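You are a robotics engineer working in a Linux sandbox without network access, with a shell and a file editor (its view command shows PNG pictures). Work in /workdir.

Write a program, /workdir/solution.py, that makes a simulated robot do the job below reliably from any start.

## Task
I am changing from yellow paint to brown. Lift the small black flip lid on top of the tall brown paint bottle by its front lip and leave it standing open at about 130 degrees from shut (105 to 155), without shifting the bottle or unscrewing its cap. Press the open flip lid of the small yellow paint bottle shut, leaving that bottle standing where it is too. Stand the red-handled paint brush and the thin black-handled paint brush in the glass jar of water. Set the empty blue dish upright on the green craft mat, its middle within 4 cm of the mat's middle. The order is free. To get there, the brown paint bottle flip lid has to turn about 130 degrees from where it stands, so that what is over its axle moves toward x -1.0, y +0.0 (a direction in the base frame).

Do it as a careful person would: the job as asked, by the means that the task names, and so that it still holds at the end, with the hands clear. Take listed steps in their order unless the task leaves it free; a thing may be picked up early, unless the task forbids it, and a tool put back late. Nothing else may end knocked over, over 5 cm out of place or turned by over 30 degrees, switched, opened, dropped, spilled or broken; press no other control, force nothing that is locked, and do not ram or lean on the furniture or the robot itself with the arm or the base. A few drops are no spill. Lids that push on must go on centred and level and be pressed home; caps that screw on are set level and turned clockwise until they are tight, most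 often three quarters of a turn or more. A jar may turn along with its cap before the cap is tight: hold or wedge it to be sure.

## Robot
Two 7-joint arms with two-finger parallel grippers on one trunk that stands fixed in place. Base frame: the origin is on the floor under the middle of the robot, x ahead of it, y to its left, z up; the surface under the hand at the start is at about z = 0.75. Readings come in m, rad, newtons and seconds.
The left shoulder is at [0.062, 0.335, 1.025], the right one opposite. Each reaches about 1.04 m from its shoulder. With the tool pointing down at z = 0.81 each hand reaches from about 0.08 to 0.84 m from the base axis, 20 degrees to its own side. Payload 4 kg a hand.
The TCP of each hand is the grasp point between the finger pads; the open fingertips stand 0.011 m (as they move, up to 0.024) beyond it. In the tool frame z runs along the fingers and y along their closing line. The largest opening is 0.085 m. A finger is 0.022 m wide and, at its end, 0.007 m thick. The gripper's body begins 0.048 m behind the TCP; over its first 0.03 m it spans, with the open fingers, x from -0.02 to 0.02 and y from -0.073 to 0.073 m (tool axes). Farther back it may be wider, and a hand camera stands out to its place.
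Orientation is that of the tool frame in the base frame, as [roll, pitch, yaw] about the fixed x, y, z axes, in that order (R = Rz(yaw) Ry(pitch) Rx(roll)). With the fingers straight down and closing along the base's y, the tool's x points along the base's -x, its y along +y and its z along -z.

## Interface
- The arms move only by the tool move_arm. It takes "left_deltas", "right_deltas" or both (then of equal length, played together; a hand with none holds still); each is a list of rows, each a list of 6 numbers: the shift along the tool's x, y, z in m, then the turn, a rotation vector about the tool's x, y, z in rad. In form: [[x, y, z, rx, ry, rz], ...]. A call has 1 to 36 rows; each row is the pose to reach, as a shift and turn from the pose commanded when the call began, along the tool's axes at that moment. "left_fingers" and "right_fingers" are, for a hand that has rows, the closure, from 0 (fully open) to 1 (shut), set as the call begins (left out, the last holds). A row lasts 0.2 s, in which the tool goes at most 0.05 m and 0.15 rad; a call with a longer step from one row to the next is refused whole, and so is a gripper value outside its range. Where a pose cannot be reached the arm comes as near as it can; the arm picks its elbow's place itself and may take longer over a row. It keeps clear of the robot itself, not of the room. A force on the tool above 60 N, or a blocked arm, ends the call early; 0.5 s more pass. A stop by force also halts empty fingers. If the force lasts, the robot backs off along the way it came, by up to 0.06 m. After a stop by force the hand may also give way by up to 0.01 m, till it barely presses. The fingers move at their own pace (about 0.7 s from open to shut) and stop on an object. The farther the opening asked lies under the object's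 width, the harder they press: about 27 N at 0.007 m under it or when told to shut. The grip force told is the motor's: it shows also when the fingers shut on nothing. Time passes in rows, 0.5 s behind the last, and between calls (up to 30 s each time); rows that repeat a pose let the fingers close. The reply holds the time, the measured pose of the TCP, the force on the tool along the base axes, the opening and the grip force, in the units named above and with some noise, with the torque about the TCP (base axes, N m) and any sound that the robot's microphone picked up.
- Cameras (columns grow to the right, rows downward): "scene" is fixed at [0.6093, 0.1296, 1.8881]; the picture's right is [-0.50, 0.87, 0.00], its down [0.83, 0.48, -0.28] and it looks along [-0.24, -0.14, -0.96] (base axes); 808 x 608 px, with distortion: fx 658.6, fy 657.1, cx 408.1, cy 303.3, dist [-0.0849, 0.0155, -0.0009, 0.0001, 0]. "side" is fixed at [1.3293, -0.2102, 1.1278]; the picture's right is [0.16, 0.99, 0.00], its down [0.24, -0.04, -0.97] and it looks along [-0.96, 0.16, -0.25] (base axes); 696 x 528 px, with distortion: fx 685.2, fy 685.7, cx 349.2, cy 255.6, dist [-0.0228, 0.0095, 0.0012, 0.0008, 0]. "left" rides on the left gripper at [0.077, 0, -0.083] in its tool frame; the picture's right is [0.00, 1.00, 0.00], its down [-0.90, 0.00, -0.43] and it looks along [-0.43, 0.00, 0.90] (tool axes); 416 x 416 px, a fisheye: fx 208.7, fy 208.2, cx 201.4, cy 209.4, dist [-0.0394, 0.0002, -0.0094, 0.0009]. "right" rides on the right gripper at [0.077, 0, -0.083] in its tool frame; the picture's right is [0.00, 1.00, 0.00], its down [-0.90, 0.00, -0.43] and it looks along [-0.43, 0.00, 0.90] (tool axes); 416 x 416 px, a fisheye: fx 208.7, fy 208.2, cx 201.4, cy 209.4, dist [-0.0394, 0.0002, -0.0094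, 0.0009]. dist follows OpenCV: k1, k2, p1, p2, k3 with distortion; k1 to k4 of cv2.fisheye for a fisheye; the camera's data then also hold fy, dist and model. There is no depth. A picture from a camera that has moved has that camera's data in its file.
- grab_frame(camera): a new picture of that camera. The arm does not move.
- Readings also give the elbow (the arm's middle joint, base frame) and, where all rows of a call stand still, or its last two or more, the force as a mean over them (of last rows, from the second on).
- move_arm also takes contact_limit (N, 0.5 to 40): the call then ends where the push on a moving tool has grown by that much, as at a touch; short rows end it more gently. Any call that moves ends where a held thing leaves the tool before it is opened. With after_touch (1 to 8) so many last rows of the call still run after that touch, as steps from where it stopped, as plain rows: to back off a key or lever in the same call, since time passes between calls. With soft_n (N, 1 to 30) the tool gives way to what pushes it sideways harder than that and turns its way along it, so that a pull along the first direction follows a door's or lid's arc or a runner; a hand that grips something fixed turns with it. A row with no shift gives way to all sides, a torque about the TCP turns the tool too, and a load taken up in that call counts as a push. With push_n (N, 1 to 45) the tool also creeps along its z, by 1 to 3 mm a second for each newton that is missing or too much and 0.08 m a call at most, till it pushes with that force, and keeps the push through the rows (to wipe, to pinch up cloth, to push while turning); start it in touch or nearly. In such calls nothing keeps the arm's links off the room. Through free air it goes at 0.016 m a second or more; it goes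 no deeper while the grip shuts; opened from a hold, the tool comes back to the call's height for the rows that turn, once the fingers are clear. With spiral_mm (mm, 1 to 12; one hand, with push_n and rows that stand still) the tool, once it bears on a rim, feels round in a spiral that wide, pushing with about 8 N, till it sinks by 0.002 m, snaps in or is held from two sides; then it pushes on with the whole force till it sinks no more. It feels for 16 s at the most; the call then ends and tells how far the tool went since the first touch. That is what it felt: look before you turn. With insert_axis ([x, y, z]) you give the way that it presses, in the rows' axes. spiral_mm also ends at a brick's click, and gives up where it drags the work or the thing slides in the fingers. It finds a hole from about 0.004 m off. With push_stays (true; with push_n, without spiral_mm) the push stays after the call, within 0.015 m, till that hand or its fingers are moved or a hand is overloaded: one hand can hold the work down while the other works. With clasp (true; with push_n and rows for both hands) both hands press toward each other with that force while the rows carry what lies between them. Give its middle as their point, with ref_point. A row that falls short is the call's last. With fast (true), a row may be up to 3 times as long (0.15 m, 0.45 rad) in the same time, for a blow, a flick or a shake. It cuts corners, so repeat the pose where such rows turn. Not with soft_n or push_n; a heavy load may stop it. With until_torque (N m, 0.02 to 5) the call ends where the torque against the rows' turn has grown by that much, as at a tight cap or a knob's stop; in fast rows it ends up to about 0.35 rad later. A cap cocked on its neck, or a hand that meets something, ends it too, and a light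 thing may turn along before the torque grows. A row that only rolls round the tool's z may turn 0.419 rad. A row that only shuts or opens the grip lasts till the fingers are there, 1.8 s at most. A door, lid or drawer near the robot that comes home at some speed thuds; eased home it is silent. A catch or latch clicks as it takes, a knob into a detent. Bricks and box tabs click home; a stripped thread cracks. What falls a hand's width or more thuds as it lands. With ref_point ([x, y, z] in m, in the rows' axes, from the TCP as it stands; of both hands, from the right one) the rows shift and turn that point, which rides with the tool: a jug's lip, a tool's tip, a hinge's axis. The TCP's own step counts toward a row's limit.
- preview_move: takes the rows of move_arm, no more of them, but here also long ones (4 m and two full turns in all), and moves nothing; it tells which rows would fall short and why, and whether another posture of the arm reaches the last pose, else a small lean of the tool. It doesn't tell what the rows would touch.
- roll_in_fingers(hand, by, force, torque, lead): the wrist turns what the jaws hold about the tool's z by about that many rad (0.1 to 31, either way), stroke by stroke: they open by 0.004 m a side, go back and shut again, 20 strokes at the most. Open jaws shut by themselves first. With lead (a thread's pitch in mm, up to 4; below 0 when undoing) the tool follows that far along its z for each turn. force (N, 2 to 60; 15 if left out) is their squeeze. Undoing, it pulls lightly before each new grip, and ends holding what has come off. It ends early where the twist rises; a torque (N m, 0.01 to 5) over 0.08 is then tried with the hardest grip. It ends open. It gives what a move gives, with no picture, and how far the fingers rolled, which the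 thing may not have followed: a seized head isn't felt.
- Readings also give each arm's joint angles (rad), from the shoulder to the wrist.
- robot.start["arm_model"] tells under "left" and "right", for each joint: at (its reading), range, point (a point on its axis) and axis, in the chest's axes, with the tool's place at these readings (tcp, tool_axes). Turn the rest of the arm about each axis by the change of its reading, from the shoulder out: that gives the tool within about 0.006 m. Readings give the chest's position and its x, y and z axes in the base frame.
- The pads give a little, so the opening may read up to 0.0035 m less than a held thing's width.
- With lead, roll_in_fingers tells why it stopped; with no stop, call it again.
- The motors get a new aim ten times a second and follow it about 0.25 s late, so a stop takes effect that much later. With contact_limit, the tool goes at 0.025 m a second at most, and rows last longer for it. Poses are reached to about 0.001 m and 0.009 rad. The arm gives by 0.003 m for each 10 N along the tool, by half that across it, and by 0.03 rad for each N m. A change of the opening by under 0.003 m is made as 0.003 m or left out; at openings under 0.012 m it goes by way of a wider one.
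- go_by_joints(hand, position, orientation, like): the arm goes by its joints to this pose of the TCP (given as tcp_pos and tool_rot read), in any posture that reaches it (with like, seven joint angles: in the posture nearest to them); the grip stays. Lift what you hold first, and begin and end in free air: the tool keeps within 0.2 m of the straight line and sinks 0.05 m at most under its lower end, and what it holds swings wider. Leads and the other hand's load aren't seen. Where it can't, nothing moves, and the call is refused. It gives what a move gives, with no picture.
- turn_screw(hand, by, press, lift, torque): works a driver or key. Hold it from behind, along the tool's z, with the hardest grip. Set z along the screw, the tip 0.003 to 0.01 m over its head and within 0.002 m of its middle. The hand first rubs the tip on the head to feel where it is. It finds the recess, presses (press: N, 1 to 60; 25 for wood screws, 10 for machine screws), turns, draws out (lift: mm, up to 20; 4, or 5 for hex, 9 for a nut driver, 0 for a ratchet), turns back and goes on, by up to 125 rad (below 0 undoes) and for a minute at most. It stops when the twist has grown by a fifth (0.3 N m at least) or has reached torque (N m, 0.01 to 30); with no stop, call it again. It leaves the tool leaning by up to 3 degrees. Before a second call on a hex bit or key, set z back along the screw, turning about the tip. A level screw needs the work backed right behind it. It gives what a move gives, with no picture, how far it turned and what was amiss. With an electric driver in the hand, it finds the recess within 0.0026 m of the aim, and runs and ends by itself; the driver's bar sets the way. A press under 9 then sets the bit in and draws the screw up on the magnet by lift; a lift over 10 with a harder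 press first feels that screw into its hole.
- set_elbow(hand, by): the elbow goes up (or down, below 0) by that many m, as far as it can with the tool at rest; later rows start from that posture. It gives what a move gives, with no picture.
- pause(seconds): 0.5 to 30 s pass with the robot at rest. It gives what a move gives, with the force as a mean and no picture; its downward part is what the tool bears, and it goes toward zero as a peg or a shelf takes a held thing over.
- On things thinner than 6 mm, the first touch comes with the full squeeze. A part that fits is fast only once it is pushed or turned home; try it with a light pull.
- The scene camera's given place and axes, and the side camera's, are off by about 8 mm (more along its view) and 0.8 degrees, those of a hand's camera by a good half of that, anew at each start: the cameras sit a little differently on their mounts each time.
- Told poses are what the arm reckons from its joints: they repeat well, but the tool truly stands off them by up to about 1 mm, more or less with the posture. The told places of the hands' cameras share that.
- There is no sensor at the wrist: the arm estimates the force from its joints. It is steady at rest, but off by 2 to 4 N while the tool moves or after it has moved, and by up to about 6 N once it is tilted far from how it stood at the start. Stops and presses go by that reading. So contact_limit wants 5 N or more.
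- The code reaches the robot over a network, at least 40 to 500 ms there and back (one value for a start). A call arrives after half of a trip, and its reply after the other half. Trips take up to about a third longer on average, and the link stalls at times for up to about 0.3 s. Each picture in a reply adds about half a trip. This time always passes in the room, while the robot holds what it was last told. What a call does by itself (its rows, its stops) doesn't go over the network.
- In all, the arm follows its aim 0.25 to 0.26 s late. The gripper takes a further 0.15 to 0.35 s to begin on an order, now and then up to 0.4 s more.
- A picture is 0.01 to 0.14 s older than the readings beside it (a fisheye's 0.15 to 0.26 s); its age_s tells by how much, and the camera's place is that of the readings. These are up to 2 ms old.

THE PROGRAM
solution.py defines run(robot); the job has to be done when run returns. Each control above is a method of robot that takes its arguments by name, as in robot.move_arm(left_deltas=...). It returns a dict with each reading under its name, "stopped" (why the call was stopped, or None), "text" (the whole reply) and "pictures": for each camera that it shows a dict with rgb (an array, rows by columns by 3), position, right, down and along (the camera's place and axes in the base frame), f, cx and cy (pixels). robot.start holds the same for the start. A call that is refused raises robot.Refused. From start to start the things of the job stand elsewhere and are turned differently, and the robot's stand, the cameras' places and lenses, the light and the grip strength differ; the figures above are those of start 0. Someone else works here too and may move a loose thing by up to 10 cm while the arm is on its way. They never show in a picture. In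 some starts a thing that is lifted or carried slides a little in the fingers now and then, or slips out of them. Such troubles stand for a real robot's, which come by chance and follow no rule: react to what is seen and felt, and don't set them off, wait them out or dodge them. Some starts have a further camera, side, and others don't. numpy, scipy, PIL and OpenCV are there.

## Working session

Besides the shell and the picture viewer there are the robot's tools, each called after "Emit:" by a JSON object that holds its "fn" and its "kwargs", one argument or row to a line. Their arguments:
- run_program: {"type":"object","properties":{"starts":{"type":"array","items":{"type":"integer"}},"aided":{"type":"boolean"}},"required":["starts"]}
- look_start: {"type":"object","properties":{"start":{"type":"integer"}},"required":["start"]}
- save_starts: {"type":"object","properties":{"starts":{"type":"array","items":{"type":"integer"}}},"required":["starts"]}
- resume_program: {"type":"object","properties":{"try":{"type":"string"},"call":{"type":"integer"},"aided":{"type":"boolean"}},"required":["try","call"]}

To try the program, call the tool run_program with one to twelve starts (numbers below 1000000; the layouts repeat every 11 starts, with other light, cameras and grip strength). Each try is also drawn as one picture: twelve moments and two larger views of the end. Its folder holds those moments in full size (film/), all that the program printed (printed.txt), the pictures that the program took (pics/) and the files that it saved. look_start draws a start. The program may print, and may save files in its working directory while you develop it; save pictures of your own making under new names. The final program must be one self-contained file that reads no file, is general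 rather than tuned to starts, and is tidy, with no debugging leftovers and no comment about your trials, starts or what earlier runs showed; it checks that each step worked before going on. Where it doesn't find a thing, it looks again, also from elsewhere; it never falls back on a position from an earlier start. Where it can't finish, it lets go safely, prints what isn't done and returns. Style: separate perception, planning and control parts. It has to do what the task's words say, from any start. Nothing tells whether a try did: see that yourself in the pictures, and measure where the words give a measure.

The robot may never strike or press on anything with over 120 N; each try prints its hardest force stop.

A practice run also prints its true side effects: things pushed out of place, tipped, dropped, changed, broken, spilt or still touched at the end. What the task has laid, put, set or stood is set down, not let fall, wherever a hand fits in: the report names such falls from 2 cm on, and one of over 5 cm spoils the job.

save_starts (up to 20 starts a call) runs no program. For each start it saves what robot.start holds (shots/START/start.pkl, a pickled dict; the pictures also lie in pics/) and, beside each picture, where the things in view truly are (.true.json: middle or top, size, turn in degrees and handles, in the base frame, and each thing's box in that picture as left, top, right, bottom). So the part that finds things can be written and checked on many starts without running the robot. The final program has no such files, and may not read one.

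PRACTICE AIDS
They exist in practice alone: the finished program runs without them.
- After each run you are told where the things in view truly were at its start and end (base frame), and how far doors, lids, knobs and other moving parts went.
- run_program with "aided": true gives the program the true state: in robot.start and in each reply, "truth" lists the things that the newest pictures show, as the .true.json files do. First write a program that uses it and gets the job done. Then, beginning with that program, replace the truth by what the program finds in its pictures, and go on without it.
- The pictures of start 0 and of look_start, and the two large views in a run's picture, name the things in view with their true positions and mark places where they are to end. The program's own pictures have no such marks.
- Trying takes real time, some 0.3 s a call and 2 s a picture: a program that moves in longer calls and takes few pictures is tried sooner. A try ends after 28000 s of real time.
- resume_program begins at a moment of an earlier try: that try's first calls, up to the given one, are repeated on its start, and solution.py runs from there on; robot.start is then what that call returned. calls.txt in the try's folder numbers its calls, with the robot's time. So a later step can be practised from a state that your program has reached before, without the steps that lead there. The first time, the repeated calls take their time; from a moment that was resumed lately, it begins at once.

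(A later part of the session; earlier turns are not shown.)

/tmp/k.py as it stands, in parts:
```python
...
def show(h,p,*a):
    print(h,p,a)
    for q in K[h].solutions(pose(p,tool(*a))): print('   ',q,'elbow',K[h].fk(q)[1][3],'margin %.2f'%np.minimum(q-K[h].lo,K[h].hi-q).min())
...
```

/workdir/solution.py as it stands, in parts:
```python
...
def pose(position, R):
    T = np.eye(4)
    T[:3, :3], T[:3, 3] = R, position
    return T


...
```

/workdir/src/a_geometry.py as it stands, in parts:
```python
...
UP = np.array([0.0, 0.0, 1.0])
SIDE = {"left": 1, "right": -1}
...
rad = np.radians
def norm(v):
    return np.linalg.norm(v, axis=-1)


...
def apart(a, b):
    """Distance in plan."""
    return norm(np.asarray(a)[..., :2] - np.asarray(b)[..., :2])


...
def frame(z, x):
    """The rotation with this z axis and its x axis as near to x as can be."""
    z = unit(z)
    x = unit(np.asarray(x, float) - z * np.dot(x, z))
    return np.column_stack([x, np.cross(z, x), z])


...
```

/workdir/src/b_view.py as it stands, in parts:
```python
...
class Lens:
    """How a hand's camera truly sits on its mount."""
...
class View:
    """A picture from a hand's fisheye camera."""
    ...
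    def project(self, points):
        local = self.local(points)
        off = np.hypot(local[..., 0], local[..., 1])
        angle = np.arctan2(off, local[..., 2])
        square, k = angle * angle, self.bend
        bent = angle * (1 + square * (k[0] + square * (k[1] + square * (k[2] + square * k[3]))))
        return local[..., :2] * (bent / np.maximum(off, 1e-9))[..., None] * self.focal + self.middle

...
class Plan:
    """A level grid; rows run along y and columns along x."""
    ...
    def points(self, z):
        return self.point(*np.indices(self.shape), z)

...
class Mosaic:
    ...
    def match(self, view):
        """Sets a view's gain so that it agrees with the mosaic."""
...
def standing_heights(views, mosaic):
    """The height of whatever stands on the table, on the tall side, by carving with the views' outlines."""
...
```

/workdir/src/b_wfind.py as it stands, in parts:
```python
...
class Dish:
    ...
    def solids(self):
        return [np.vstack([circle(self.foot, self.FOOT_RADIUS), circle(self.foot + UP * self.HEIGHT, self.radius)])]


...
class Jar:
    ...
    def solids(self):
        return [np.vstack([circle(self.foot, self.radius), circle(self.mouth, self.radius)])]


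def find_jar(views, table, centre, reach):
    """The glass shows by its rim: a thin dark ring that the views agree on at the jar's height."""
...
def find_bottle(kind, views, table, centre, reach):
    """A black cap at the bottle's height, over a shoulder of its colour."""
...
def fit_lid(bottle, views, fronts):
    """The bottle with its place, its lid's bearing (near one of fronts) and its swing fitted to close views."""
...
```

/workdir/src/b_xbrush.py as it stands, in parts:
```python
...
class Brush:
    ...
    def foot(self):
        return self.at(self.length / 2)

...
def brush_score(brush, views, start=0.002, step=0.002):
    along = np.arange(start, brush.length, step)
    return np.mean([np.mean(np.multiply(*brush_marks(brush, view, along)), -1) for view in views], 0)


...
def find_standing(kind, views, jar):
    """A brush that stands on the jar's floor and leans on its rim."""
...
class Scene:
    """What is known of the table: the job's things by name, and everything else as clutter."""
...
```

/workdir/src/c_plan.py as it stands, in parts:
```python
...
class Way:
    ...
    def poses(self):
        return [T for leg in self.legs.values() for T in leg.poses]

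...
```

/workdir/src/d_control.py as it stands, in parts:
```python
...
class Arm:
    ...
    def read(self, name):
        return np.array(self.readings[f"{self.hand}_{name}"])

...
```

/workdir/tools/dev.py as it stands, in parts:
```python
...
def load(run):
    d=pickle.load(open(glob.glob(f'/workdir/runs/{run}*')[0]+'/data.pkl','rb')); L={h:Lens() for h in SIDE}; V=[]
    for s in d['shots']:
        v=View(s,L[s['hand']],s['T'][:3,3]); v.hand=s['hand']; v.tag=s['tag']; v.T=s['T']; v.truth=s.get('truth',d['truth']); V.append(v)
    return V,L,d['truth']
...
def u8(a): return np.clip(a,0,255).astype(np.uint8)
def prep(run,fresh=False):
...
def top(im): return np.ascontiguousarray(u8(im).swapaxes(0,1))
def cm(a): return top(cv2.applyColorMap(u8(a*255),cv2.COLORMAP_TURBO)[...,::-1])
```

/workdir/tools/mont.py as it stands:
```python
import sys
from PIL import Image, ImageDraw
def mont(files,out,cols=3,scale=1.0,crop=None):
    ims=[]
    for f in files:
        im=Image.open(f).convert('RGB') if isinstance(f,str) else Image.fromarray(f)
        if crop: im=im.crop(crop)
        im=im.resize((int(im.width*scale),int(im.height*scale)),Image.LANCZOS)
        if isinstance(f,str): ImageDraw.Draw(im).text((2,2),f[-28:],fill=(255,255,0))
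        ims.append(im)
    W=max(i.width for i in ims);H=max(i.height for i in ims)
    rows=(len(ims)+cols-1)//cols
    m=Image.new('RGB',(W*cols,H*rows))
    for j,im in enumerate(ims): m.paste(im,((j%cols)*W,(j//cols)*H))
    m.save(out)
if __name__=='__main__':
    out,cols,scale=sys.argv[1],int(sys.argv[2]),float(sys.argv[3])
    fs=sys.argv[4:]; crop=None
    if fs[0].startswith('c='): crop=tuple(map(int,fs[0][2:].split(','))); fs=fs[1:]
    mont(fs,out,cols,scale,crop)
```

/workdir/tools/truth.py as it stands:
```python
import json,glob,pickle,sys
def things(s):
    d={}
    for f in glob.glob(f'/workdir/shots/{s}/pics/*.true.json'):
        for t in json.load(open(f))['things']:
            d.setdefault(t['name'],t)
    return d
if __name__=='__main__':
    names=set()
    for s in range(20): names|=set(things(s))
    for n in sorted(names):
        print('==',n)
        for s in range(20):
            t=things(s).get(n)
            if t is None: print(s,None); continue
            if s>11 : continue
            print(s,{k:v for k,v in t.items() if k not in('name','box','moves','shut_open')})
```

```bash
cd /workdir; df -h . | tail -1; ls runs/010_start33/pics | head -4; cat runs/010_start33/pics/$(ls runs/010_start33/pics | grep json | sed -n 8p) | head -c 600; echo; head -5 runs/010_start33/calls.txt
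cat > tools/debug.py <<'E'


# ---------------------------------------------------------------- development wrapper
import sys, time, pickle, traceback
np.set_printoptions(precision=4, suppress=True, linewidth=200)
_LOG, _SHOTS, _STATE, _TRUTH = [], [], {'n': 0}, {}
def _where():
    names = [f.name for f in traceback.extract_stack() if f.name in Job.__dict__ or f.name in Arm.__dict__]
    return '>'.join(n for n in names if n not in ('run', 'complete', 'call', 'play', 'look_from'))
_call = Arm.call
def call(self, name, **a):
    _STATE['n'] += 1
    try: r = _call(self, name, **a)
    except Fault as f:
        _LOG.append(f"{_STATE['n']} {self.hand} {name} {_where()} REFUSED {f}"); raise
    for t in r.get('truth') or []: _TRUTH[t['name']] = t
    if name == 'grab_frame':
        p = {k: v for k, v in r['pictures'][self.hand].items()}
        p['rgb'] = cv2.imencode('.png', np.asarray(p['rgb'], np.uint8))[1]
        _SHOTS.append(dict(p, hand=self.hand, T=self.pose, tag=_where(), n=_STATE['n'], truth=dict(_TRUTH), width=float(self.read('grip_width'))))
    if name not in ('pause', 'grab_frame'):
        txt = [l[:150] for l in r['text'].split('\n') if not l.startswith(('left_', 'right_', 'time', 'chest')) and 'joints allow' not in l and 'every row' not in l]
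        _LOG.append(f"{_STATE['n']} t{self.readings['time']:.0f} {self.hand[0]} {name[:4]} {_where()} {self.pose[:3,3]} F{self.read('force')} w{self.read('grip_width')} {txt or ''}")
    return r
Arm.call = call
_look = Job.look
def look(self, arm):
    v = _look(self, arm); _STATE.setdefault('views', []).append(v); v.things = {k: _plain(t) for k, t in self.scene.things.items()} if self.scene else {}
    return v
Job.look = look
def _plain(t): return t and {k: v for k, v in t.__dict__.items() if k in ('foot', 'tip', 'axis', 'front', 'swing')}
def _spy(owner, name, show):
    old = getattr(owner, name) if owner else globals()[name]
    def new(*a, **k):
        t0 = time.process_time(); r = old(*a, **k); _LOG.append(f"   # {name} {show(r, *a)} ({time.process_time() - t0:.0f}s)"); return r
    setattr(owner, name, new) if owner else globals().__setitem__(name, new)
_spy(Job, 'find', lambda r, s, n, *a: f"{n} {_plain(s.scene.things[n])}")
_spy(Job, 'lid_swing', lambda r, s, n, *a: f"{n} {r:.0f} front {np.degrees(s.scene.things[n].front):.0f} {s.scene.things[n].foot}")
_spy(Job, 'is_standing', lambda r, s, n: f"{n} {r} {_plain(s.scene.things[n])}")
_spy(Job, 'plan', lambda w, *a: f"{w.hand} cost {w.cost:.3f} z0 {w.poses[0][:3,2].round(2)} end {w.poses[-1][:3,3].round(3)} z {w.poses[-1][:3,2].round(2)}")
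_spy(None, 'best_pinch', lambda p, *a: f"{p.along:.3f} open {p.opening:.4f} off {p.offset:.4f} slack {p.slack:.4f}")
_print = print
def print(*a):
    _LOG.append('!!! ' + ' '.join(map(str, a))); _print(f"[{_STATE['n']}]", *[str(x)[:200] for x in a])
_run = run
def run(robot):
    try: _run(robot)
    except Exception: print(traceback.format_exc()[-200:]); _LOG.append(traceback.format_exc())
    finally:
        for s, v in zip(_SHOTS, _STATE.get('views', [])): s.update(gain=v.gain, mount=v.lens.mount, nudge=v.nudge, things=v.things)
        open('log.txt', 'w').write('\n'.join(_LOG) + '\n'); pickle.dump(dict(shots=_SHOTS), open('data.pkl', 'wb'))
E
cat > tools/build.sh <<'E'
#!/bin/bash
cd /workdir
python3 - "$@" <<'P'
import glob,sys
parts=[open(f).read().strip('\n') for f in sorted(glob.glob('src/[a-e]_*.py'))]
s='\n\n\n'.join(parts)+'\n'
if len(sys.argv)>1: s+=open('tools/debug.py').read()+''.join(open(f).read() for f in sys.argv[2:])
open('solution.py','w').write(s); compile(s,'solution.py','exec'); print(s.count('\n'),'lines')
P
E
chmod +x tools/build.sh; tools/build.sh debug
```

```text
/dev/vda        252G  2.3G   79G   3% /
000_left.json
000_left.png
000_right.json
000_right.png
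{"position": [0.4797, 0.2409, 1.1088], "right": [-0.9389, -0.3443, -0.0005], "down": [-0.3113, 0.8481, 0.4287], "along": [-0.1472, 0.4027, -0.9034], "f": 208.7, "cx": 201.4, "cy": 209.4, "fy": 208.2, "dist": [-0.0394, 0.0002, -0.0094, 0.0009], "model": "fisheye", "age_s": 0.163}
1 8.3 s go_by_joints
2 19.8 s go_by_joints
3 19.9 s grab_frame
4 27.5 s go_by_joints
5 27.6 s grab_frame
1679 lines
```

Emit:
{"fn": "run_program", "kwargs": {
  "starts": [44,47,30,38],
  "aided": true
}}

```text
start 44: the program did not end by itself; ended at 10301 s after 5970 calls; force stops 0; side effects: yellow paint tipped; yellow paint was pushed out of place; yellow paint was to be left alone; picture: runs/011_start44/film.png
truly, at the start (base frame, m): brown paint bottle flip lid middle [0.537, 0.101, 0.9], turned to -0.0 degrees (shut 0.0, open 165.0); flat paint brush middle [0.564, -0.275, 0.754], turned -180.0 degrees; brush water jar middle [0.41, -0.329, 0.797], turned 6.0 degrees; round paint brush middle [0.679, -0.275, 0.754], turned -179.0 degrees; blue mixing dish middle [0.505, -0.245, 0.764], turned 90.0 degrees; green craft mat middle [0.403, 0.301, 0.751], turned 145.0 degrees; yellow paint bottle flip lid middle [0.403, -0.203, 0.855], turned to 100.0 degrees (shut 0.0, open 165.0); brown paint bottle cap middle [0.537, 0.101, 0.889], turned 90.0 degrees; brown paint bottle middle [0.537, 0.101, 0.821], turned 90.0 degrees; decoupage glue bottle flip lid middle [0.596, 0.11, 0.842], turned to -0.0 degrees (shut 0.0, open 165.0); decoupage glue bottle cap middle [0.595, 0.11, 0.832], turned 98.0 degrees; white paint bottle flip lid middle [0.391, -0.245, 0.846], turned to -0.0 degrees (shut 0.0, open 165.0); white paint bottle cap middle [0.39, -0.245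, 0.835], turned 75.0 degrees; loaded glue stick middle [0.237, 0.011, 0.881], slid to 0.0 (shut 0.0, open 0.055); yellow paint bottle cap middle [0.42, -0.2, 0.835], turned 100.0 degrees; decoupage glue bottle middle [0.595, 0.11, 0.793], turned 98.0 degrees
truly, at the end (base frame, m): brown paint bottle flip lid middle [0.514, 0.102, 0.907], turned to 121.2 degrees (shut 0.0, open 165.0); flat paint brush middle [0.401, -0.345, 0.836], turned 138.0 degrees; brush water jar middle [0.41, -0.329, 0.797], turned 7.0 degrees; round paint brush middle [0.425, -0.336, 0.832], turned -171.0 degrees; blue mixing dish middle [0.405, 0.3, 0.766], turned 86.0 degrees; green craft mat middle [0.403, 0.301, 0.751], turned 145.0 degrees; yellow paint bottle flip lid middle [0.522, -0.191, 0.792], turned to 161.7 degrees (shut 0.0, open 165.0); white paint bottle flip lid middle [0.391, -0.245, 0.846], turned to -0.0 degrees (shut 0.0, open 165.0); white paint bottle cap middle [0.39, -0.245, 0.835], turned 75.0 degrees; glue gun plug middle [0.312, -0.352, 0.789], turned 90.0 degrees; white paint bottle middle [0.39, -0.245, 0.794], turned 75.0 degrees; heat tool plug middle [0.312, -0.448, 0.789], turned 90.0 degrees; craft heat tool middle [0.489, -0.511, 0.776], turned 82.0 degrees; yellow paint bottle middle [0.472, -0.193, 0.767], turned 92.0 degrees; yellow paint bottle cap middle [0.513, -0.192, 0.766], turned 92.0 degrees; teal wooden round middle [0.605, -0.43, 0.752], turned 90.0 degrees
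truly, parts that move: brown paint bottle flip lid turns from 0 (shut) to 165 (open) degrees: -0 at the start, -0 to 121.2 on the way, 121.2 at the end; yellow paint bottle flip lid turns from 0 (shut) to 165 (open) degrees: 100 at the start, 100 to 161.8 on the way, 161.7 at the end; decoupage glue bottle flip lid turns from 0 (shut) to 165 (open) degrees: -0 at the start, -0 to -0 on the way, -0 at the end; white paint bottle flip lid turns from 0 (shut) to 165 (open) degrees: -0 at the start, -0 to -0 on the way, -0 at the end; loaded glue stick slides from 0 (shut) to 55 (open) mm: 0 at the start, 0 to 0 on the way, 0 at the end; heat tool switch slides from 0 (shut) to 6 (open) mm: 0 at the start, 0 to 0 on the way, 0 at the end; glue gun trigger turns from 0 (shut) to 20 (open) degrees: -0 at the start, -0 to -0 on the way, -0 at the end; glue gun switch slides from 0 (shut) to 5 (open) mm: -0 at the start, -0 to -0 on the way, -0 at the end
the row's line, as far al
[1102] Trying to set the dish on the mat: the dish isn't found
[1248] Trying to set the dish on the mat: the dish isn't found
[1394] Trying to set the dish on the mat: the dish isn't found
[1540] Trying to set the dish on the mat: the dish isn't found
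[1686] Trying to set the dish on the mat: the dish isn't found
[2024] Trying to shut the yellow bottle's lid: the yellow bottle isn't found
[2158] Trying to shut the yellow bottle's lid: the yellow bottle isn't found
[2292] Trying to shut the yellow bottle's lid: the yellow bottle isn't found
[2426] Trying to shut the yellow bottle's lid: the yellow bottle isn't found
[2560] Trying to shut the yellow bottle's lid: the yellow bottle isn't found
[2694] Trying to shut the yellow bottle's lid: the yellow bottle isn't found
[2828] Trying to shut the yellow bottle's lid: the yellow bottle isn't found
[2974] Trying to set the dish on the mat: the dish isn't found
[3120] Trying to set the dish on the mat: the dish isn't found
[3266] Trying to set the dish on the mat: the dish isn't found
[3412] Trying to set the dish on the mat: the dish isn't found
[3558] Trying to set the dish on the mat: the dish isn't found
[3704] Trying to set the dish on the mat: the dish isn't found
[3850] Trying to set the dish on the mat: the dish isn't found
[3969] Trying to stand the red brush in the jar: the fingers came to 0.000 m, which isn't the thing's width
[3973] A view was left out: go_by_joints was refused: it found no way there; nothing moved
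[4115] Trying to shut the yellow bottle's lid: the yellow bottle isn't found
[4249] Trying to shut the yellow bottle's lid: the yellow bottle isn't found
[4383] Trying to shut the yellow bottle's lid: the yellow bottle isn't found
[4517] Trying to shut the yellow bottle's lid: the yellow bottle isn't found
[4651] Trying to shut the yellow bottle's lid: the yellow bottle isn't found
[4785] Trying to shut the yellow bottle's lid: the yellow bottle isn't found
[4919] Trying to shut the yellow bottle's lid: the yellow bottle isn't found
[5065] Trying to set the dish on the mat: the dish isn't found
[5211] Trying to set the dish on the mat: the dish isn't found
[5357] Trying to set the dish on the mat: the dish isn't found
[5503] Trying to set the dish on the mat: the dish isn't found
[5649] Trying to set the dish on the mat: the dish isn't found
[5795] Trying to set the dish on the mat: the dish isn't found
[5941] Trying to set the dish on the mat: the dish isn't found

start 47: the program did not end by itself; ended at 2213 s after 1413 calls; force stops 0; side effects: yellow paint tipped; yellow paint was pushed out of place; yellow paint was to be left alone; picture: runs/011_start47/film.png
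truly, at the start (base frame, m): brown paint bottle flip lid middle [0.637, 0.101, 0.9], turned to -0.0 degrees (shut 0.0, open 165.0); flat paint brush middle [0.664, -0.275, 0.754], turned -180.0 degrees; brush water jar middle [0.546, -0.336, 0.797], turned -179.0 degrees; round paint brush middle [0.779, -0.275, 0.754], turned -179.0 degrees; blue mixing dish middle [0.605, -0.245, 0.764], turned 90.0 degrees; green craft mat middle [0.503, 0.301, 0.751], turned 145.0 degrees; yellow paint bottle flip lid middle [0.503, -0.203, 0.855], turned to 100.0 degrees (shut 0.0, open 165.0); loaded glue stick middle [0.337, 0.011, 0.881], slid to 0.0 (shut 0.0, open 0.055); white paint bottle flip lid middle [0.491, -0.245, 0.846], turned to -0.0 degrees (shut 0.0, open 165.0); brown paint bottle cap middle [0.637, 0.101, 0.889], turned 90.0 degrees; white paint bottle cap middle [0.49, -0.245, 0.835], turned 75.0 degrees; yellow paint bottle cap middle [0.52, -0.2, 0.835], turned 100.0 degrees; hot glue gun middle [0.354, -0.006, 0.827], turned 90.0 degrees; glue gun plug middle [0.412, -0.352, 0.789], turned 90.0 degrees; glue gun trigger middle [0.351, -0.003, 0.806], turned to -0.0 degrees (shut 0.0, open 20.0); white paint bottle middle [0.49, -0.245, 0.794], turned 75.0 degrees
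truly, at the end (base frame, m): brown paint bottle flip lid middle [0.616, 0.104, 0.907], turned to 120.6 degrees (shut 0.0, open 165.0); flat paint brush middle [0.664, -0.275, 0.754], turned -180.0 degrees; brush water jar middle [0.546, -0.336, 0.797], turned -179.0 degrees; round paint brush middle [0.779, -0.275, 0.754], turned -179.0 degrees; blue mixing dish middle [0.503, 0.3, 0.766], turned 136.0 degrees; green craft mat middle [0.503, 0.301, 0.751], turned 145.0 degrees; yellow paint bottle flip lid middle [0.6, -0.193, 0.792], turned to 165.0 degrees (shut 0.0, open 165.0); brown paint bottle middle [0.64, 0.104, 0.821], turned 89.0 degrees; brown paint bottle cap middle [0.64, 0.104, 0.889], turned 89.0 degrees; decoupage glue bottle cap middle [0.695, 0.11, 0.832], turned 98.0 degrees; decoupage glue bottle flip lid middle [0.696, 0.11, 0.842], turned to -0.0 degrees (shut 0.0, open 165.0); decoupage glue bottle middle [0.695, 0.11, 0.793], turned 98.0 degrees; white paper offcut middle [0.534, 0.083, 0.75], its own corners [[0.545, 0.073, 0.75], [0.543, 0.099, 0.75], [0.53, 0.102, 0.75], [0.517, 0.06, 0.75]], 100% lying open; pink mixing cup middle [0.609, -0.008, 0.758], turned 90.0 degrees; pale blue paper middle [0.74, 0.055, 0.75], its own corners [[0.772, 0.04, 0.75], [0.756, 0.103, 0.75], [0.713, 0.065, 0.75], [0.717, 0.013, 0.75]], 100% lying open; white paper strip middle [0.532, 0.152, 0.75], its own corners [[0.548, 0.138, 0.75], [0.552, 0.142, 0.75], [0.512, 0.161, 0.75], [0.512, 0.161, 0.75]], 100% lying open
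truly, parts that move: brown paint bottle flip lid turns from 0 (shut) to 165 (open) degrees: -0 at the start, -0 to 120.6 on the way, 120.6 at the end; yellow paint bottle flip lid turns from 0 (shut) to 165 (open) degrees: 100 at the start, 100 to 165 on the way, 165 at the end; loaded glue stick slides from 0 (shut) to 55 (open) mm: 0 at the start, 0 to 0 on the way, 0 at the end; white paint bottle flip lid turns from 0 (shut) to 165 (open) degrees: -0 at the start, -0 to -0 on the way, -0 at the end; glue gun trigger turns from 0 (shut) to 20 (open) degrees: -0 at the start, -0 to -0 on the way, -0 at the end; glue gun switch slides from 0 (shut) to 5 (open) mm: -0 at the start, -0 to -0 on the way, -0 at the end; decoupage glue bottle flip lid turns from 0 (shut) to 165 (open) degrees: -0 at the start, -0 to -0 on the way, -0 at the end; heat tool switch slides from 0 (shut) to 6 (open) mm: 0 at the start, 0 to 0 on the way, 0 at the end
[252] Trying to shut the yellow bottle's lid: the yellow bottle isn't found
[386] Trying to shut the yellow bottle's lid: the yellow bottle isn't found
[520] Trying to shut the yellow bottle's lid: the yellow bottle isn't found
[654] Trying to shut the yellow bottle's lid: the yellow bottle isn't found
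[788] Trying to shut the yellow bottle's lid: the yellow bottle isn't found
[823] Trying to set the dish on the mat: the hand was stopped: stopped in row 20 (right hand): the force on the tool changed by as much as was asked; the commanded pose now lies on the row's line, as far al
[859] Trying to set the dish on the mat: the hand was stopped: stopped in row 21 (right hand): the force on the tool changed by as much as was asked; the commanded pose now lies on the row's line, as far al
[895] Trying to set the dish on the mat: the hand was stopped: stopped in row 21 (right hand): the force on the tool changed by as much as was asked; the commanded pose now lies on the row's line, as far al
[1083] Trying to set the dish on the mat: the dish isn't found
[1229] Trying to set the dish on the mat: the dish isn't found
[1375] Trying to set the dish on the mat: the dish isn't found

start 30: the program did not end by itself; ended at 3090 s after 1953 calls; force stops 0; side effects: none; picture: runs/011_start30/film.png
truly, at the start (base frame, m): brown paint bottle flip lid middle [0.587, 0.051, 0.9], turned to -0.0 degrees (shut 0.0, open 165.0); flat paint brush middle [0.614, -0.325, 0.754], turned -180.0 degrees; brush water jar middle [0.475, -0.385, 0.797], turned 90.0 degrees; round paint brush middle [0.729, -0.325, 0.754], turned -179.0 degrees; blue mixing dish middle [0.555, -0.295, 0.764], turned 90.0 degrees; green craft mat middle [0.453, 0.251, 0.751], turned 145.0 degrees; yellow paint bottle flip lid middle [0.453, -0.253, 0.855], turned to 100.0 degrees (shut 0.0, open 165.0); white paint bottle flip lid middle [0.441, -0.295, 0.846], turned to -0.0 degrees (shut 0.0, open 165.0); white paint bottle cap middle [0.44, -0.295, 0.835], turned 75.0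 degrees; yellow paint bottle cap middle [0.47, -0.25, 0.835], turned 100.0 degrees; brown paint bottle cap middle [0.587, 0.051, 0.889], turned 90.0 degrees; white paint bottle middle [0.44, -0.295, 0.794], turned 75.0 degrees; glue gun plug middle [0.362, -0.402, 0.789], turned 90.0 degrees; yellow paint bottle middle [0.47, -0.25, 0.794], turned 100.0 degrees; loaded glue stick middle [0.287, -0.039, 0.881], slid to 0.0 (shut 0.0, open 0.055); heat tool plug middle [0.362, -0.498, 0.789], turned 90.0 degrees
truly, at the end (base frame, m): brown paint bottle flip lid middle [0.569, 0.056, 0.908], turned to 117.6 degrees (shut 0.0, open 165.0); flat paint brush middle [0.466, -0.401, 0.836], turned 161.0 degrees; brush water jar middle [0.475, -0.385, 0.797], turned 90.0 degrees; round paint brush middle [0.476, -0.402, 0.832], turned 148.0 degrees; blue mixing dish middle [0.454, 0.248, 0.766], turned 83.0 degrees; green craft mat middle [0.453, 0.251, 0.751], turned 145.0 degrees; yellow paint bottle flip lid middle [0.471, -0.25, 0.846], turned to -0.0 degrees (shut 0.0, open 165.0); heat tool plug middle [0.362, -0.498, 0.789], turned 90.0 degrees; glue gun plug middle [0.362, -0.402, 0.789], turned 90.0 degrees; white paint bottle flip lid middle [0.441, -0.295, 0.846], turned to -0.0 degrees (shut 0.0, open 165.0); heat tool switch middle [0.535, -0.589, 0.803], slid to 0.0 (shut 0.0, open 0.006); white paint bottle cap middle [0.44, -0.295, 0.835], turned 75.0 degrees; craft heat tool middle [0.539, -0.561, 0.776], turned 82.0 degrees; white paint bottle middle [0.44, -0.295, 0.794], turned 75.0 degrees; yellow paint bottle cap middle [0.47, -0.25, 0.835], turned 100.0 degrees; yellow paint bottle middle [0.47, -0.25, 0.794], turned 100.0 degrees
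truly, parts that move: brown paint bottle flip lid turns from 0 (shut) to 165 (open) degrees: -0 at the start, -0 to 117.6 on the way, 117.6 at the end; yellow paint bottle flip lid turns from 0 (shut) to 165 (open) degrees: 100 at the start, -0 to 100 on the way, -0 at the end; white paint bottle flip lid turns from 0 (shut) to 165 (open) degrees: -0 at the start, -0 to -0 on the way, -0 at the end; loaded glue stick slides from 0 (shut) to 55 (open) mm: 0 at the start, 0 to 0 on the way, 0 at the end; decoupage glue bottle flip lid turns from 0 (shut) to 165 (open) degrees: -0 at the start, -0 to -0 on the way, -0 at the end; glue gun trigger turns from 0 (shut) to 20 (open) degrees: -0 at the start, -0 to -0 on the way, -0 at the end; heat tool switch slides from 0 (shut) to 6 (open) mm: 0 at the start, 0 to 0 on the way, 0 at the end; glue gun switch slides from 0 (shut) to 5 (open) mm: -0 at the start, -0 to -0 on the way, -0 at the end
[276] Trying to set the dish on the mat: the dish isn't found
[422] Trying to set the dish on the mat: the dish isn't found
[568] Trying to set the dish on the mat: the dish isn't found
[714] Trying to set the dish on the mat: the dish isn't found
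[860] Trying to set the dish on the mat: the dish isn't found
[1006] Trying to set the dish on the mat: the dish isn't found
[1369] Trying to set the dish on the mat: the dish isn't found
[1515] Trying to set the dish on the mat: the dish isn't found
[1661] Trying to set the dish on the mat: the dish isn't found
[1807] Trying to set the dish on the mat: the dish isn't found

start 38: the program did not end by itself; ended at 4942 s after 3018 calls; force stops 0; side effects: none; picture: runs/011_start38/film.png
truly, at the start (base frame, m): brown paint bottle flip lid middle [0.587, 0.101, 0.9], turned to -0.0 degrees (shut 0.0, open 165.0); flat paint brush middle [0.614, -0.275, 0.754], turned -180.0 degrees; brush water jar middle [0.518, -0.336, 0.797], turned -178.0 degrees; round paint brush middle [0.729, -0.275, 0.754], turned -179.0 degrees; blue mixing dish middle [0.555, -0.245, 0.764], turned 90.0 degrees; green craft mat middle [0.453, 0.301, 0.751], turned 145.0 degrees; yellow paint bottle flip lid middle [0.453, -0.203, 0.855], turned to 100.0 degrees (shut 0.0, open 165.0); loaded glue stick middle [0.287, 0.011, 0.881], slid to 0.0 (shut 0.0, open 0.055); white paint bottle flip lid middle [0.441, -0.245, 0.846], turned to -0.0 degrees (shut 0.0, open 165.0); white paint bottle cap middle [0.44, -0.245, 0.835], turned 75.0 degrees; yellow paint bottle cap middle [0.47, -0.2, 0.835], turned 100.0 degrees; brown paint bottle cap middle [0.587, 0.101, 0.889], turned 90.0 degrees; hot glue gun middle [0.304, -0.006, 0.827], turned 90.0 degrees; white paint bottle middle [0.44, -0.245, 0.794], turned 75.0 degrees; glue gun plug middle [0.362, -0.352, 0.789], turned 90.0 degrees; yellow paint bottle middle [0.47, -0.2, 0.794], turned 100.0 degrees
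truly, at the end (base frame, m): brown paint bottle flip lid middle [0.563, 0.101, 0.907], turned to 121.8 degrees (shut 0.0, open 165.0); flat paint brush middle [0.508, -0.352, 0.837], turned 175.0 degrees; brush water jar middle [0.519, -0.337, 0.797], turned 180.0 degrees; round paint brush middle [0.523, -0.355, 0.834], turned 172.0 degrees; blue mixing dish middle [0.453, 0.3, 0.766], turned 90.0 degrees; green craft mat middle [0.453, 0.301, 0.751], turned 145.0 degrees; yellow paint bottle flip lid middle [0.471, -0.2, 0.846], turned to -0.0 degrees (shut 0.0, open 165.0); heat tool plug middle [0.362, -0.448, 0.789], turned 90.0 degrees; heat tool switch middle [0.535, -0.539, 0.803], slid to 0.0 (shut 0.0, open 0.006); craft heat tool middle [0.539, -0.511, 0.776], turned 82.0 degrees; glue gun plug middle [0.362, -0.352, 0.789], turned 90.0 degrees; white paint bottle flip lid middle [0.441, -0.245, 0.846], turned to -0.0 degrees (shut 0.0, open 165.0); white paint bottle cap middle [0.44, -0.245, 0.835], turned 75.0 degrees; white paint bottle middle [0.44, -0.245, 0.794], turned 75.0 degrees; yellow paint bottle cap middle [0.47, -0.2, 0.835], turned 100.0 degrees; teal wooden round middle [0.655, -0.43, 0.752], turned 90.0 degrees
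truly, parts that move: brown paint bottle flip lid turns from 0 (shut) to 165 (open) degrees: -0 at the start, -0 to 121.8 on the way, 121.8 at the end; yellow paint bottle flip lid turns from 0 (shut) to 165 (open) degrees: 100 at the start, -0 to 100 on the way, -0 at the end; loaded glue stick slides from 0 (shut) to 55 (open) mm: 0 at the start, 0 to 0 on the way, 0 at the end; white paint bottle flip lid turns from 0 (shut) to 165 (open) degrees: -0 at the start, -0 to -0 on the way, -0 at the end; glue gun trigger turns from 0 (shut) to 20 (open) degrees: -0 at the start, -0 to -0 on the way, -0 at the end; heat tool switch slides from 0 (shut) to 6 (open) mm: 0 at the start, 0 to 0 on the way, 0 at the end; glue gun switch slides from 0 (shut) to 5 (open) mm: -0 at the start, -0 to -0 on the way, -0 at the end; decoupage glue bottle flip lid turns from 0 (shut) to 165 (open) degrees: -0 at the start, -0 to -0 on the way, -0 at the end
[276] Trying to set the dish on the mat: the dish isn't found
[422] Trying to set the dish on the mat: the dish isn't found
[568] Trying to set the dish on the mat: the dish isn't found
[714] Trying to set the dish on the mat: the dish isn't found
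[860] Trying to set the dish on the mat: the dish isn't found
[1006] Trying to set the dish on the mat: the dish isn't found
[1370] Trying to set the dish on the mat: the dish isn't found
[1516] Trying to set the dish on the mat: the dish isn't found
[1662] Trying to set the dish on the mat: the dish isn't found
[1808] Trying to set the dish on the mat: the dish isn't found
[1954] Trying to set the dish on the mat: the dish isn't found
[2100] Trying to set the dish on the mat: the dish isn't found
[2246] Trying to set the dish on the mat: the dish isn't found
[2434] Trying to set the dish on the mat: the dish isn't found
[2580] Trying to set the dish on the mat: the dish isn't found
[2726] Trying to set the dish on the mat: the dish isn't found
[2872] Trying to set the dish on the mat: the dish isn't found
```

```bash
cd /workdir; ls -la runs/011_start47 runs/011_start44 | grep -v '^total' | head -30; ls runs/011_start47/pics | wc -l; tail -2 runs/011_start47/printed.txt | cut -c1-300; sed -n 75,125p runs/011_start47/calls.txt | tr '\n' ';'
```

```text
runs/011_start44:
drwxr-xr-x  4 agent agent    4096 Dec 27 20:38 .
drwxr-xr-x 21 agent agent    4096 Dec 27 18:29 ..
-rw-r--r--  1 agent agent  140346 Jan  1  1970 calls.txt
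drwxr-xr-x  2 agent agent    4096 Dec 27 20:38 film
-rw-r--r--  1 agent agent 1555188 Jan  1  1970 film.png
drwxr-xr-x  2 agent agent  126976 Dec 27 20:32 pics
-rw-r--r--  1 agent agent    3137 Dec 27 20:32 printed.txt
-rw-r--r--  1 agent agent   75979 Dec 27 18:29 solution.py

runs/011_start47:
drwxr-xr-x  4 agent agent    4096 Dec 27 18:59 .
drwxr-xr-x 21 agent agent    4096 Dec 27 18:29 ..
-rw-r--r--  1 agent agent   31767 Jan  1  1970 calls.txt
drwxr-xr-x  2 agent agent    4096 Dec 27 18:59 film
-rw-r--r--  1 agent agent 1489998 Jan  1  1970 film.png
drwxr-xr-x  2 agent agent   36864 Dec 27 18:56 pics
-rw-r--r--  1 agent agent    1190 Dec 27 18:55 printed.txt
-rw-r--r--  1 agent agent   75979 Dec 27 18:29 solution.py
752
[1229] Trying to set the dish on the mat: the dish isn't found
[1375] Trying to set the dish on the mat: the dish isn't found
75 149.3 s move_arm;76 150.7 s move_arm;77 152.6 s move_arm;78 154.0 s go_by_joints;79 155.0 s move_arm;80 156.0 s pause;81 156.1 s grab_frame;82 157.8 s move_arm;83 158.9 s pause;84 159.0 s grab_frame;85 160.2 s move_arm;86 161.3 s pause;87 161.3 s grab_frame;88 162.6 s move_arm;89 163.6 s pause;90 163.7 s grab_frame;91 164.8 s move_arm;92 166.2 s go_by_joints;93 167.1 s move_arm;94 168.2 s pause;95 168.2 s grab_frame;96 170.0 s move_arm;97 171.0 s pause;98 171.1 s grab_frame;99 172.3 s move_arm;100 173.4 s pause;101 173.4 s grab_frame;102 174.7 s move_arm;103 175.7 s pause;104 175.8 s grab_frame;105 177.5 s move_arm;106 187.1 s go_by_joints;107 187.2 s preview_move;108 188.7 s move_arm;109 189.8 s pause;110 189.8 s grab_frame;111 191.7 s move_arm;112 194.8 s move_arm;113 200.2 s move_arm;114 202.8 s move_arm;115 206.0 s move_arm;116 206.9 s move_arm;117 207.9 s move_arm;118 209.4 s move_arm;119 211.4 s move_arm;120 221.6 s go_by_joints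;121 222.6 s move_arm;122 223.7 s pause;123 223.7 s grab_frame;124 225.4 s move_arm;125 226.4 s pause;
```

```bash
cd /workdir; free -m | head -2; cat >> tools/dev.py <<'E'
import json
from PIL import Image
def pics(run,limit=140):
    """views from the run's pics folder (numbered as taken)"""
    L={h:Lens() for h in SIDE}; V=[]
    fs=sorted(glob.glob(glob.glob(f'/workdir/runs/{run}*')[0]+'/pics/*.json'),key=lambda f:int(os.path.basename(f).split('_')[0]))
    for f in fs:
        n,h=os.path.basename(f)[:-5].split('_')[:2]
        if int(n)==0 or h not in SIDE: continue
        p=json.load(open(f)); p['rgb']=np.array(Image.open(f[:-5]+'.png').convert('RGB'))
        R=frame(p['along'],p['right'])@CAMERA[:3,:3].T
        v=View(p,L[h],np.array(p['position'])-R@CAMERA[:3,3]); v.hand=h; v.n=int(n); V.append(v)
        if len(V)>=limit: break
    return V
def scene(run,limit=140):
    V=pics(run,limit); f=f'/tmp/sc_{run}.pkl'
    if not os.path.exists(f):
        sc=Scene(V[:16],0.75); pickle.dump((sc,[(v.lens.mount,v.nudge,v.gain) for v in V[:16]]),open(f,'wb'))
    sc,st=pickle.load(open(f,'rb'))
    for v,(m,n,g) in zip(V,st): v.lens.mount,v.nudge,v.gain=m,n,g
    for v in V[16:]: sc.mosaic.match(v)
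    return sc,V
def crop(v,p,r,size=200,solids=(),gain=True):
    m=v.project(np.array(p,float)); s=2*r/norm(np.array(p)-v.eye)*v.focal[0]/size; c=m-s*size/2
    px=(c+s*np.indices((size,size))[::-1].transpose(1,2,0)).astype(np.float32)
    im=np.ascontiguousarray(u8(cv2.remap(v.raw,px,None,cv2.INTER_CUBIC)*v.gain))
    for S in solids: cv2.polylines(im,[cv2.convexHull(np.round((v.project(S)-c)/s).astype(np.int32))],True,(0,255,0),1)
    cv2.putText(im,str(v.n),(2,12),0,0.4,(255,255,0),1)
    return im
E
cat > /tmp/y1.py <<'E'
exec(open('/workdir/tools/dev.py').read())
import resource
ims=[]
for run in sys.argv[1:]:
    sc,V=scene(run,40); b=sc.things['yellow bottle']; print(run,sc.table,b.foot,resource.getrusage(0).ru_maxrss/1e3)
    C=V[16:20]; b=find_bottle(YELLOW,C,sc.table,b.foot,0.2); f=fit_lid(b,C,rad(np.arange(0,360,15))); print(f.foot,np.degrees([f.front,f.swing]))
    ims+=[crop(v,f.foot+UP*.092,0.035,190,f.top()) for v in V[16:21]]
mont(ims,'/workdir/view/m_%s.png'%sys.argv[1],5,1)
E
(python3 /tmp/y1.py 011_start47 011_start44 & python3 /tmp/y1.py 011_start30 011_start38; wait); python3 tools/mont.py view/m.png 1 1 view/m_011_start47.png view/m_011_start30.png
```

```text
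               total        used        free      shared  buff/cache   available
Mem:            3984         286        3784          13          75        3697
011_start30 0.7500514954243028 [ 0.47   -0.25    0.7501] 611.936
[ 0.47   -0.2496  0.7521] [10.6022 99.4719]
011_start38 0.7498463455223906 [ 0.47   -0.2     0.7498] 754.736
[ 0.47   -0.2003  0.752 ] [ 10.2892 100.3734]
011_start47 0.7498191262563955 [ 0.52   -0.198   0.7498] 612.02
[ 0.5188 -0.2002  0.75  ] [ 8.022 96.973]
011_start44 0.7498549811215889 [ 0.418  -0.2     0.7499] 756.624
[ 0.4195 -0.2013  0.7513] [ 10.2369 100.4147]
```

View /workdir/view/m.png

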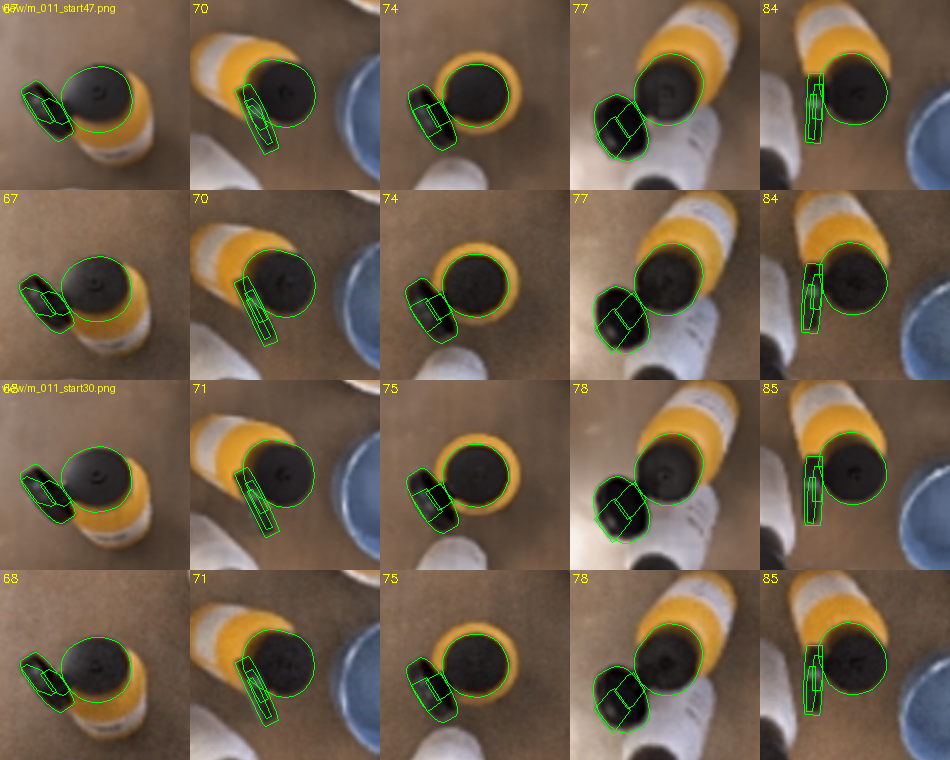

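```bash
cd /workdir; cat > /tmp/h1.py <<'E'
exec(open('/workdir/tools/dev.py').read())
ims=[]
for run in sys.argv[2:]:
    if run[:3]=='011':
        sc,V=scene(run,16); S=V; M=sc.mosaic
    else: V,S,M,tr,tb=prep(run)
    plan,H=standing_heights(S,M)
    P=Plan((0.36,-0.05),(0.24,0.3),0.002).points(0.75)
    ims+=[cm(plan.read(H,P)/0.18)]
mont(ims,sys.argv[1],5,1)
E
(python3 /tmp/h1.py view/a.png 011_start47 011_start44 011_start30 011_start38 010_start33 & python3 /tmp/h1.py view/b.png 010_start36 010_start38 010_start41 009_start22 009_start30; wait); python3 tools/mont.py view/m.png 1 1 view/a.png view/b.png
```

```text
(no output)
```

View /workdir/view/m.png

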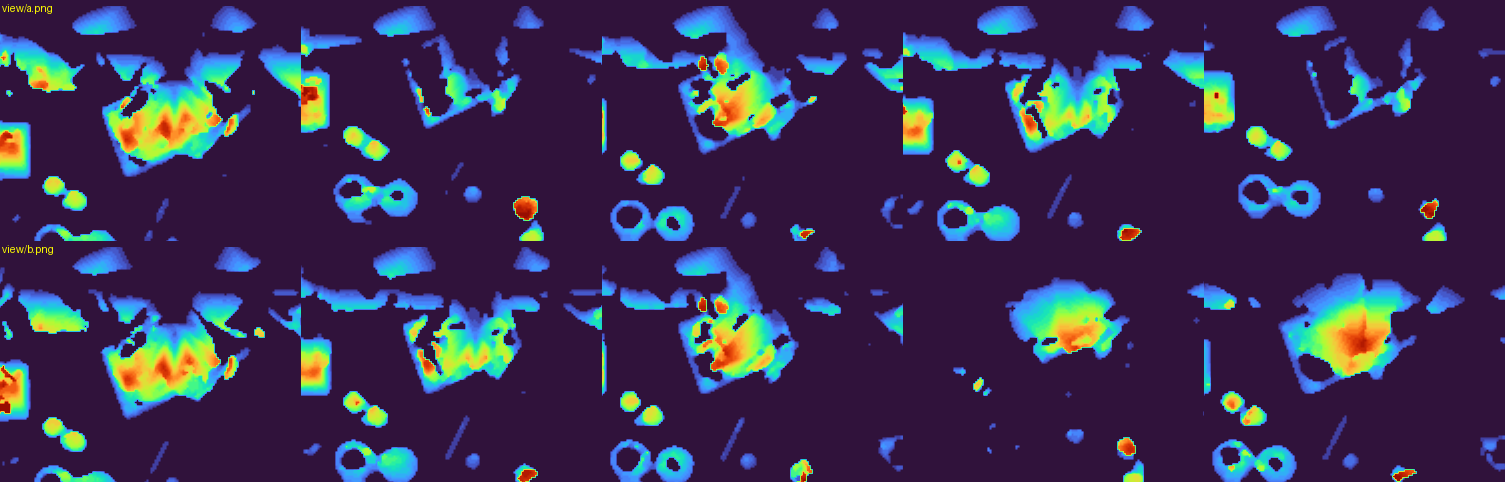

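```bash
cd /workdir; cat >> tools/dev.py <<'E'
def groups(run,sc,V,point,height,tol=0.11):
    """consecutive close views round a point, loaded from pics"""
    d=glob.glob(f'/workdir/runs/{run}*')[0]+'/pics/'; lens={v.hand:v.lens for v in V}; out=[]; last=-9
    fs=sorted(glob.glob(d+'*.json'),key=lambda f:int(os.path.basename(f).split('_')[0])); k=0
    for f in fs:
        n,h=os.path.basename(f)[:-5].split('_')[:2]; k+=1
        if int(n)==0 or h not in SIDE: continue
        p=json.load(open(f)); e=np.array(p['position'])
        if abs(e[2]-sc.table-height)>0.008 or apart(e,point)>tol: continue
        p['rgb']=np.array(Image.open(f[:-5]+'.png').convert('RGB')); R=frame(p['along'],p['right'])@CAMERA[:3,:3].T
        v=View(p,lens[h],e-R@CAMERA[:3,3]); v.hand=h; v.n=int(n); sc.mosaic.match(v)
        if k!=last+1 or len(out[-1])==4: out.append([])
        out[-1].append(v); last=k
    return [g for g in out if len(g)==4]
E
cat > /tmp/j1.py <<'E'
exec(open('/workdir/tools/dev.py').read())
ims=[]
for run in sys.argv[2:]:
    sc,V=scene(run,16); G=groups(run,sc,V,sc.things['jar'].foot,0.34); print(run,[g[0].n for g in G])
    for gi,g in enumerate(G[:6]):
        j=find_jar(g,sc.table,sc.things['jar'].foot,0.2); out=[]; so=[]
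        for k in (RED,BLACK):
            b=find_standing(k,g,j) if j else None; out.append(b and ('%.2f'%brush_score(b,g,0.07),(b.foot).round(3).tolist())); so+=b.solids() if b else []
        print(' ',g[0].n,j and j.foot.round(3),out)
        if gi==4 or gi==len(G)-1<4: ims+=[crop(v,sc.things['jar'].mouth,0.08,280,so if i%2 else ()) for i,v in enumerate(g)]
mont(ims,sys.argv[1],4,1)
E
(python3 /tmp/j1.py view/a.png 011_start44 >/tmp/o1.txt & python3 /tmp/j1.py view/b.png 011_start30 011_start38; wait); cat /tmp/o1.txt; python3 - <<'E'
from PIL import Image
a,b=Image.open('/workdir/view/a.png'),Image.open('/workdir/view/b.png'); m=Image.new('RGB',(a.width,a.height+b.height)); m.paste(a,(0,0)); m.paste(b,(0,a.height)); m.save('/workdir/view/m.png')
E
```

```text
011_start30 [1128, 1175, 1217, 1265]
  1128 [ 0.477 -0.384  0.75 ] [None, None]
  1175 [ 0.477 -0.384  0.75 ] [('0.93', [0.468, -0.401, 0.837]), None]
  1217 [ 0.475 -0.384  0.75 ] [('0.93', [0.469, -0.4, 0.838]), None]
  1265 [ 0.477 -0.384  0.75 ] [('0.92', [0.467, -0.4, 0.837]), ('0.92', [0.477, -0.403, 0.835])]
011_start38 [1127, 1175, 1218, 1266, 2342]
  1127 [ 0.519 -0.336  0.75 ] [None, None]
  1175 [ 0.519 -0.336  0.75 ] [('0.94', [0.516, -0.352, 0.838]), None]
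  1218 [ 0.519 -0.336  0.75 ] [('0.94', [0.515, -0.352, 0.838]), None]
  1266 [ 0.519 -0.338  0.75 ] [('0.94', [0.508, -0.352, 0.838]), ('0.94', [0.523, -0.356, 0.837])]
  2342 [ 0.519 -0.338  0.75 ] [('0.94', [0.508, -0.35, 0.838]), ('0.93', [0.522, -0.358, 0.838])]
011_start44 [1816, 1864, 1905, 1954, 3955, 6055]
  1816 [ 0.409 -0.33   0.75 ] [None, None]
  1864 [ 0.409 -0.33   0.75 ] [None, None]
  1905 [ 0.409 -0.33   0.75 ] [('0.94', [0.4, -0.345, 0.838]), None]
  1954 [ 0.409 -0.33   0.75 ] [('0.94', [0.401, -0.346, 0.838]), ('0.96', [0.425, -0.338, 0.835])]
  3955 [ 0.409 -0.33   0.75 ] [('0.95', [0.401, -0.345, 0.838]), ('0.95', [0.426, -0.338, 0.836])]
  6055 [ 0.409 -0.33   0.75 ] [('0.94', [0.401, -0.346, 0.838]), ('0.95', [0.427, -0.338, 0.836])]
```

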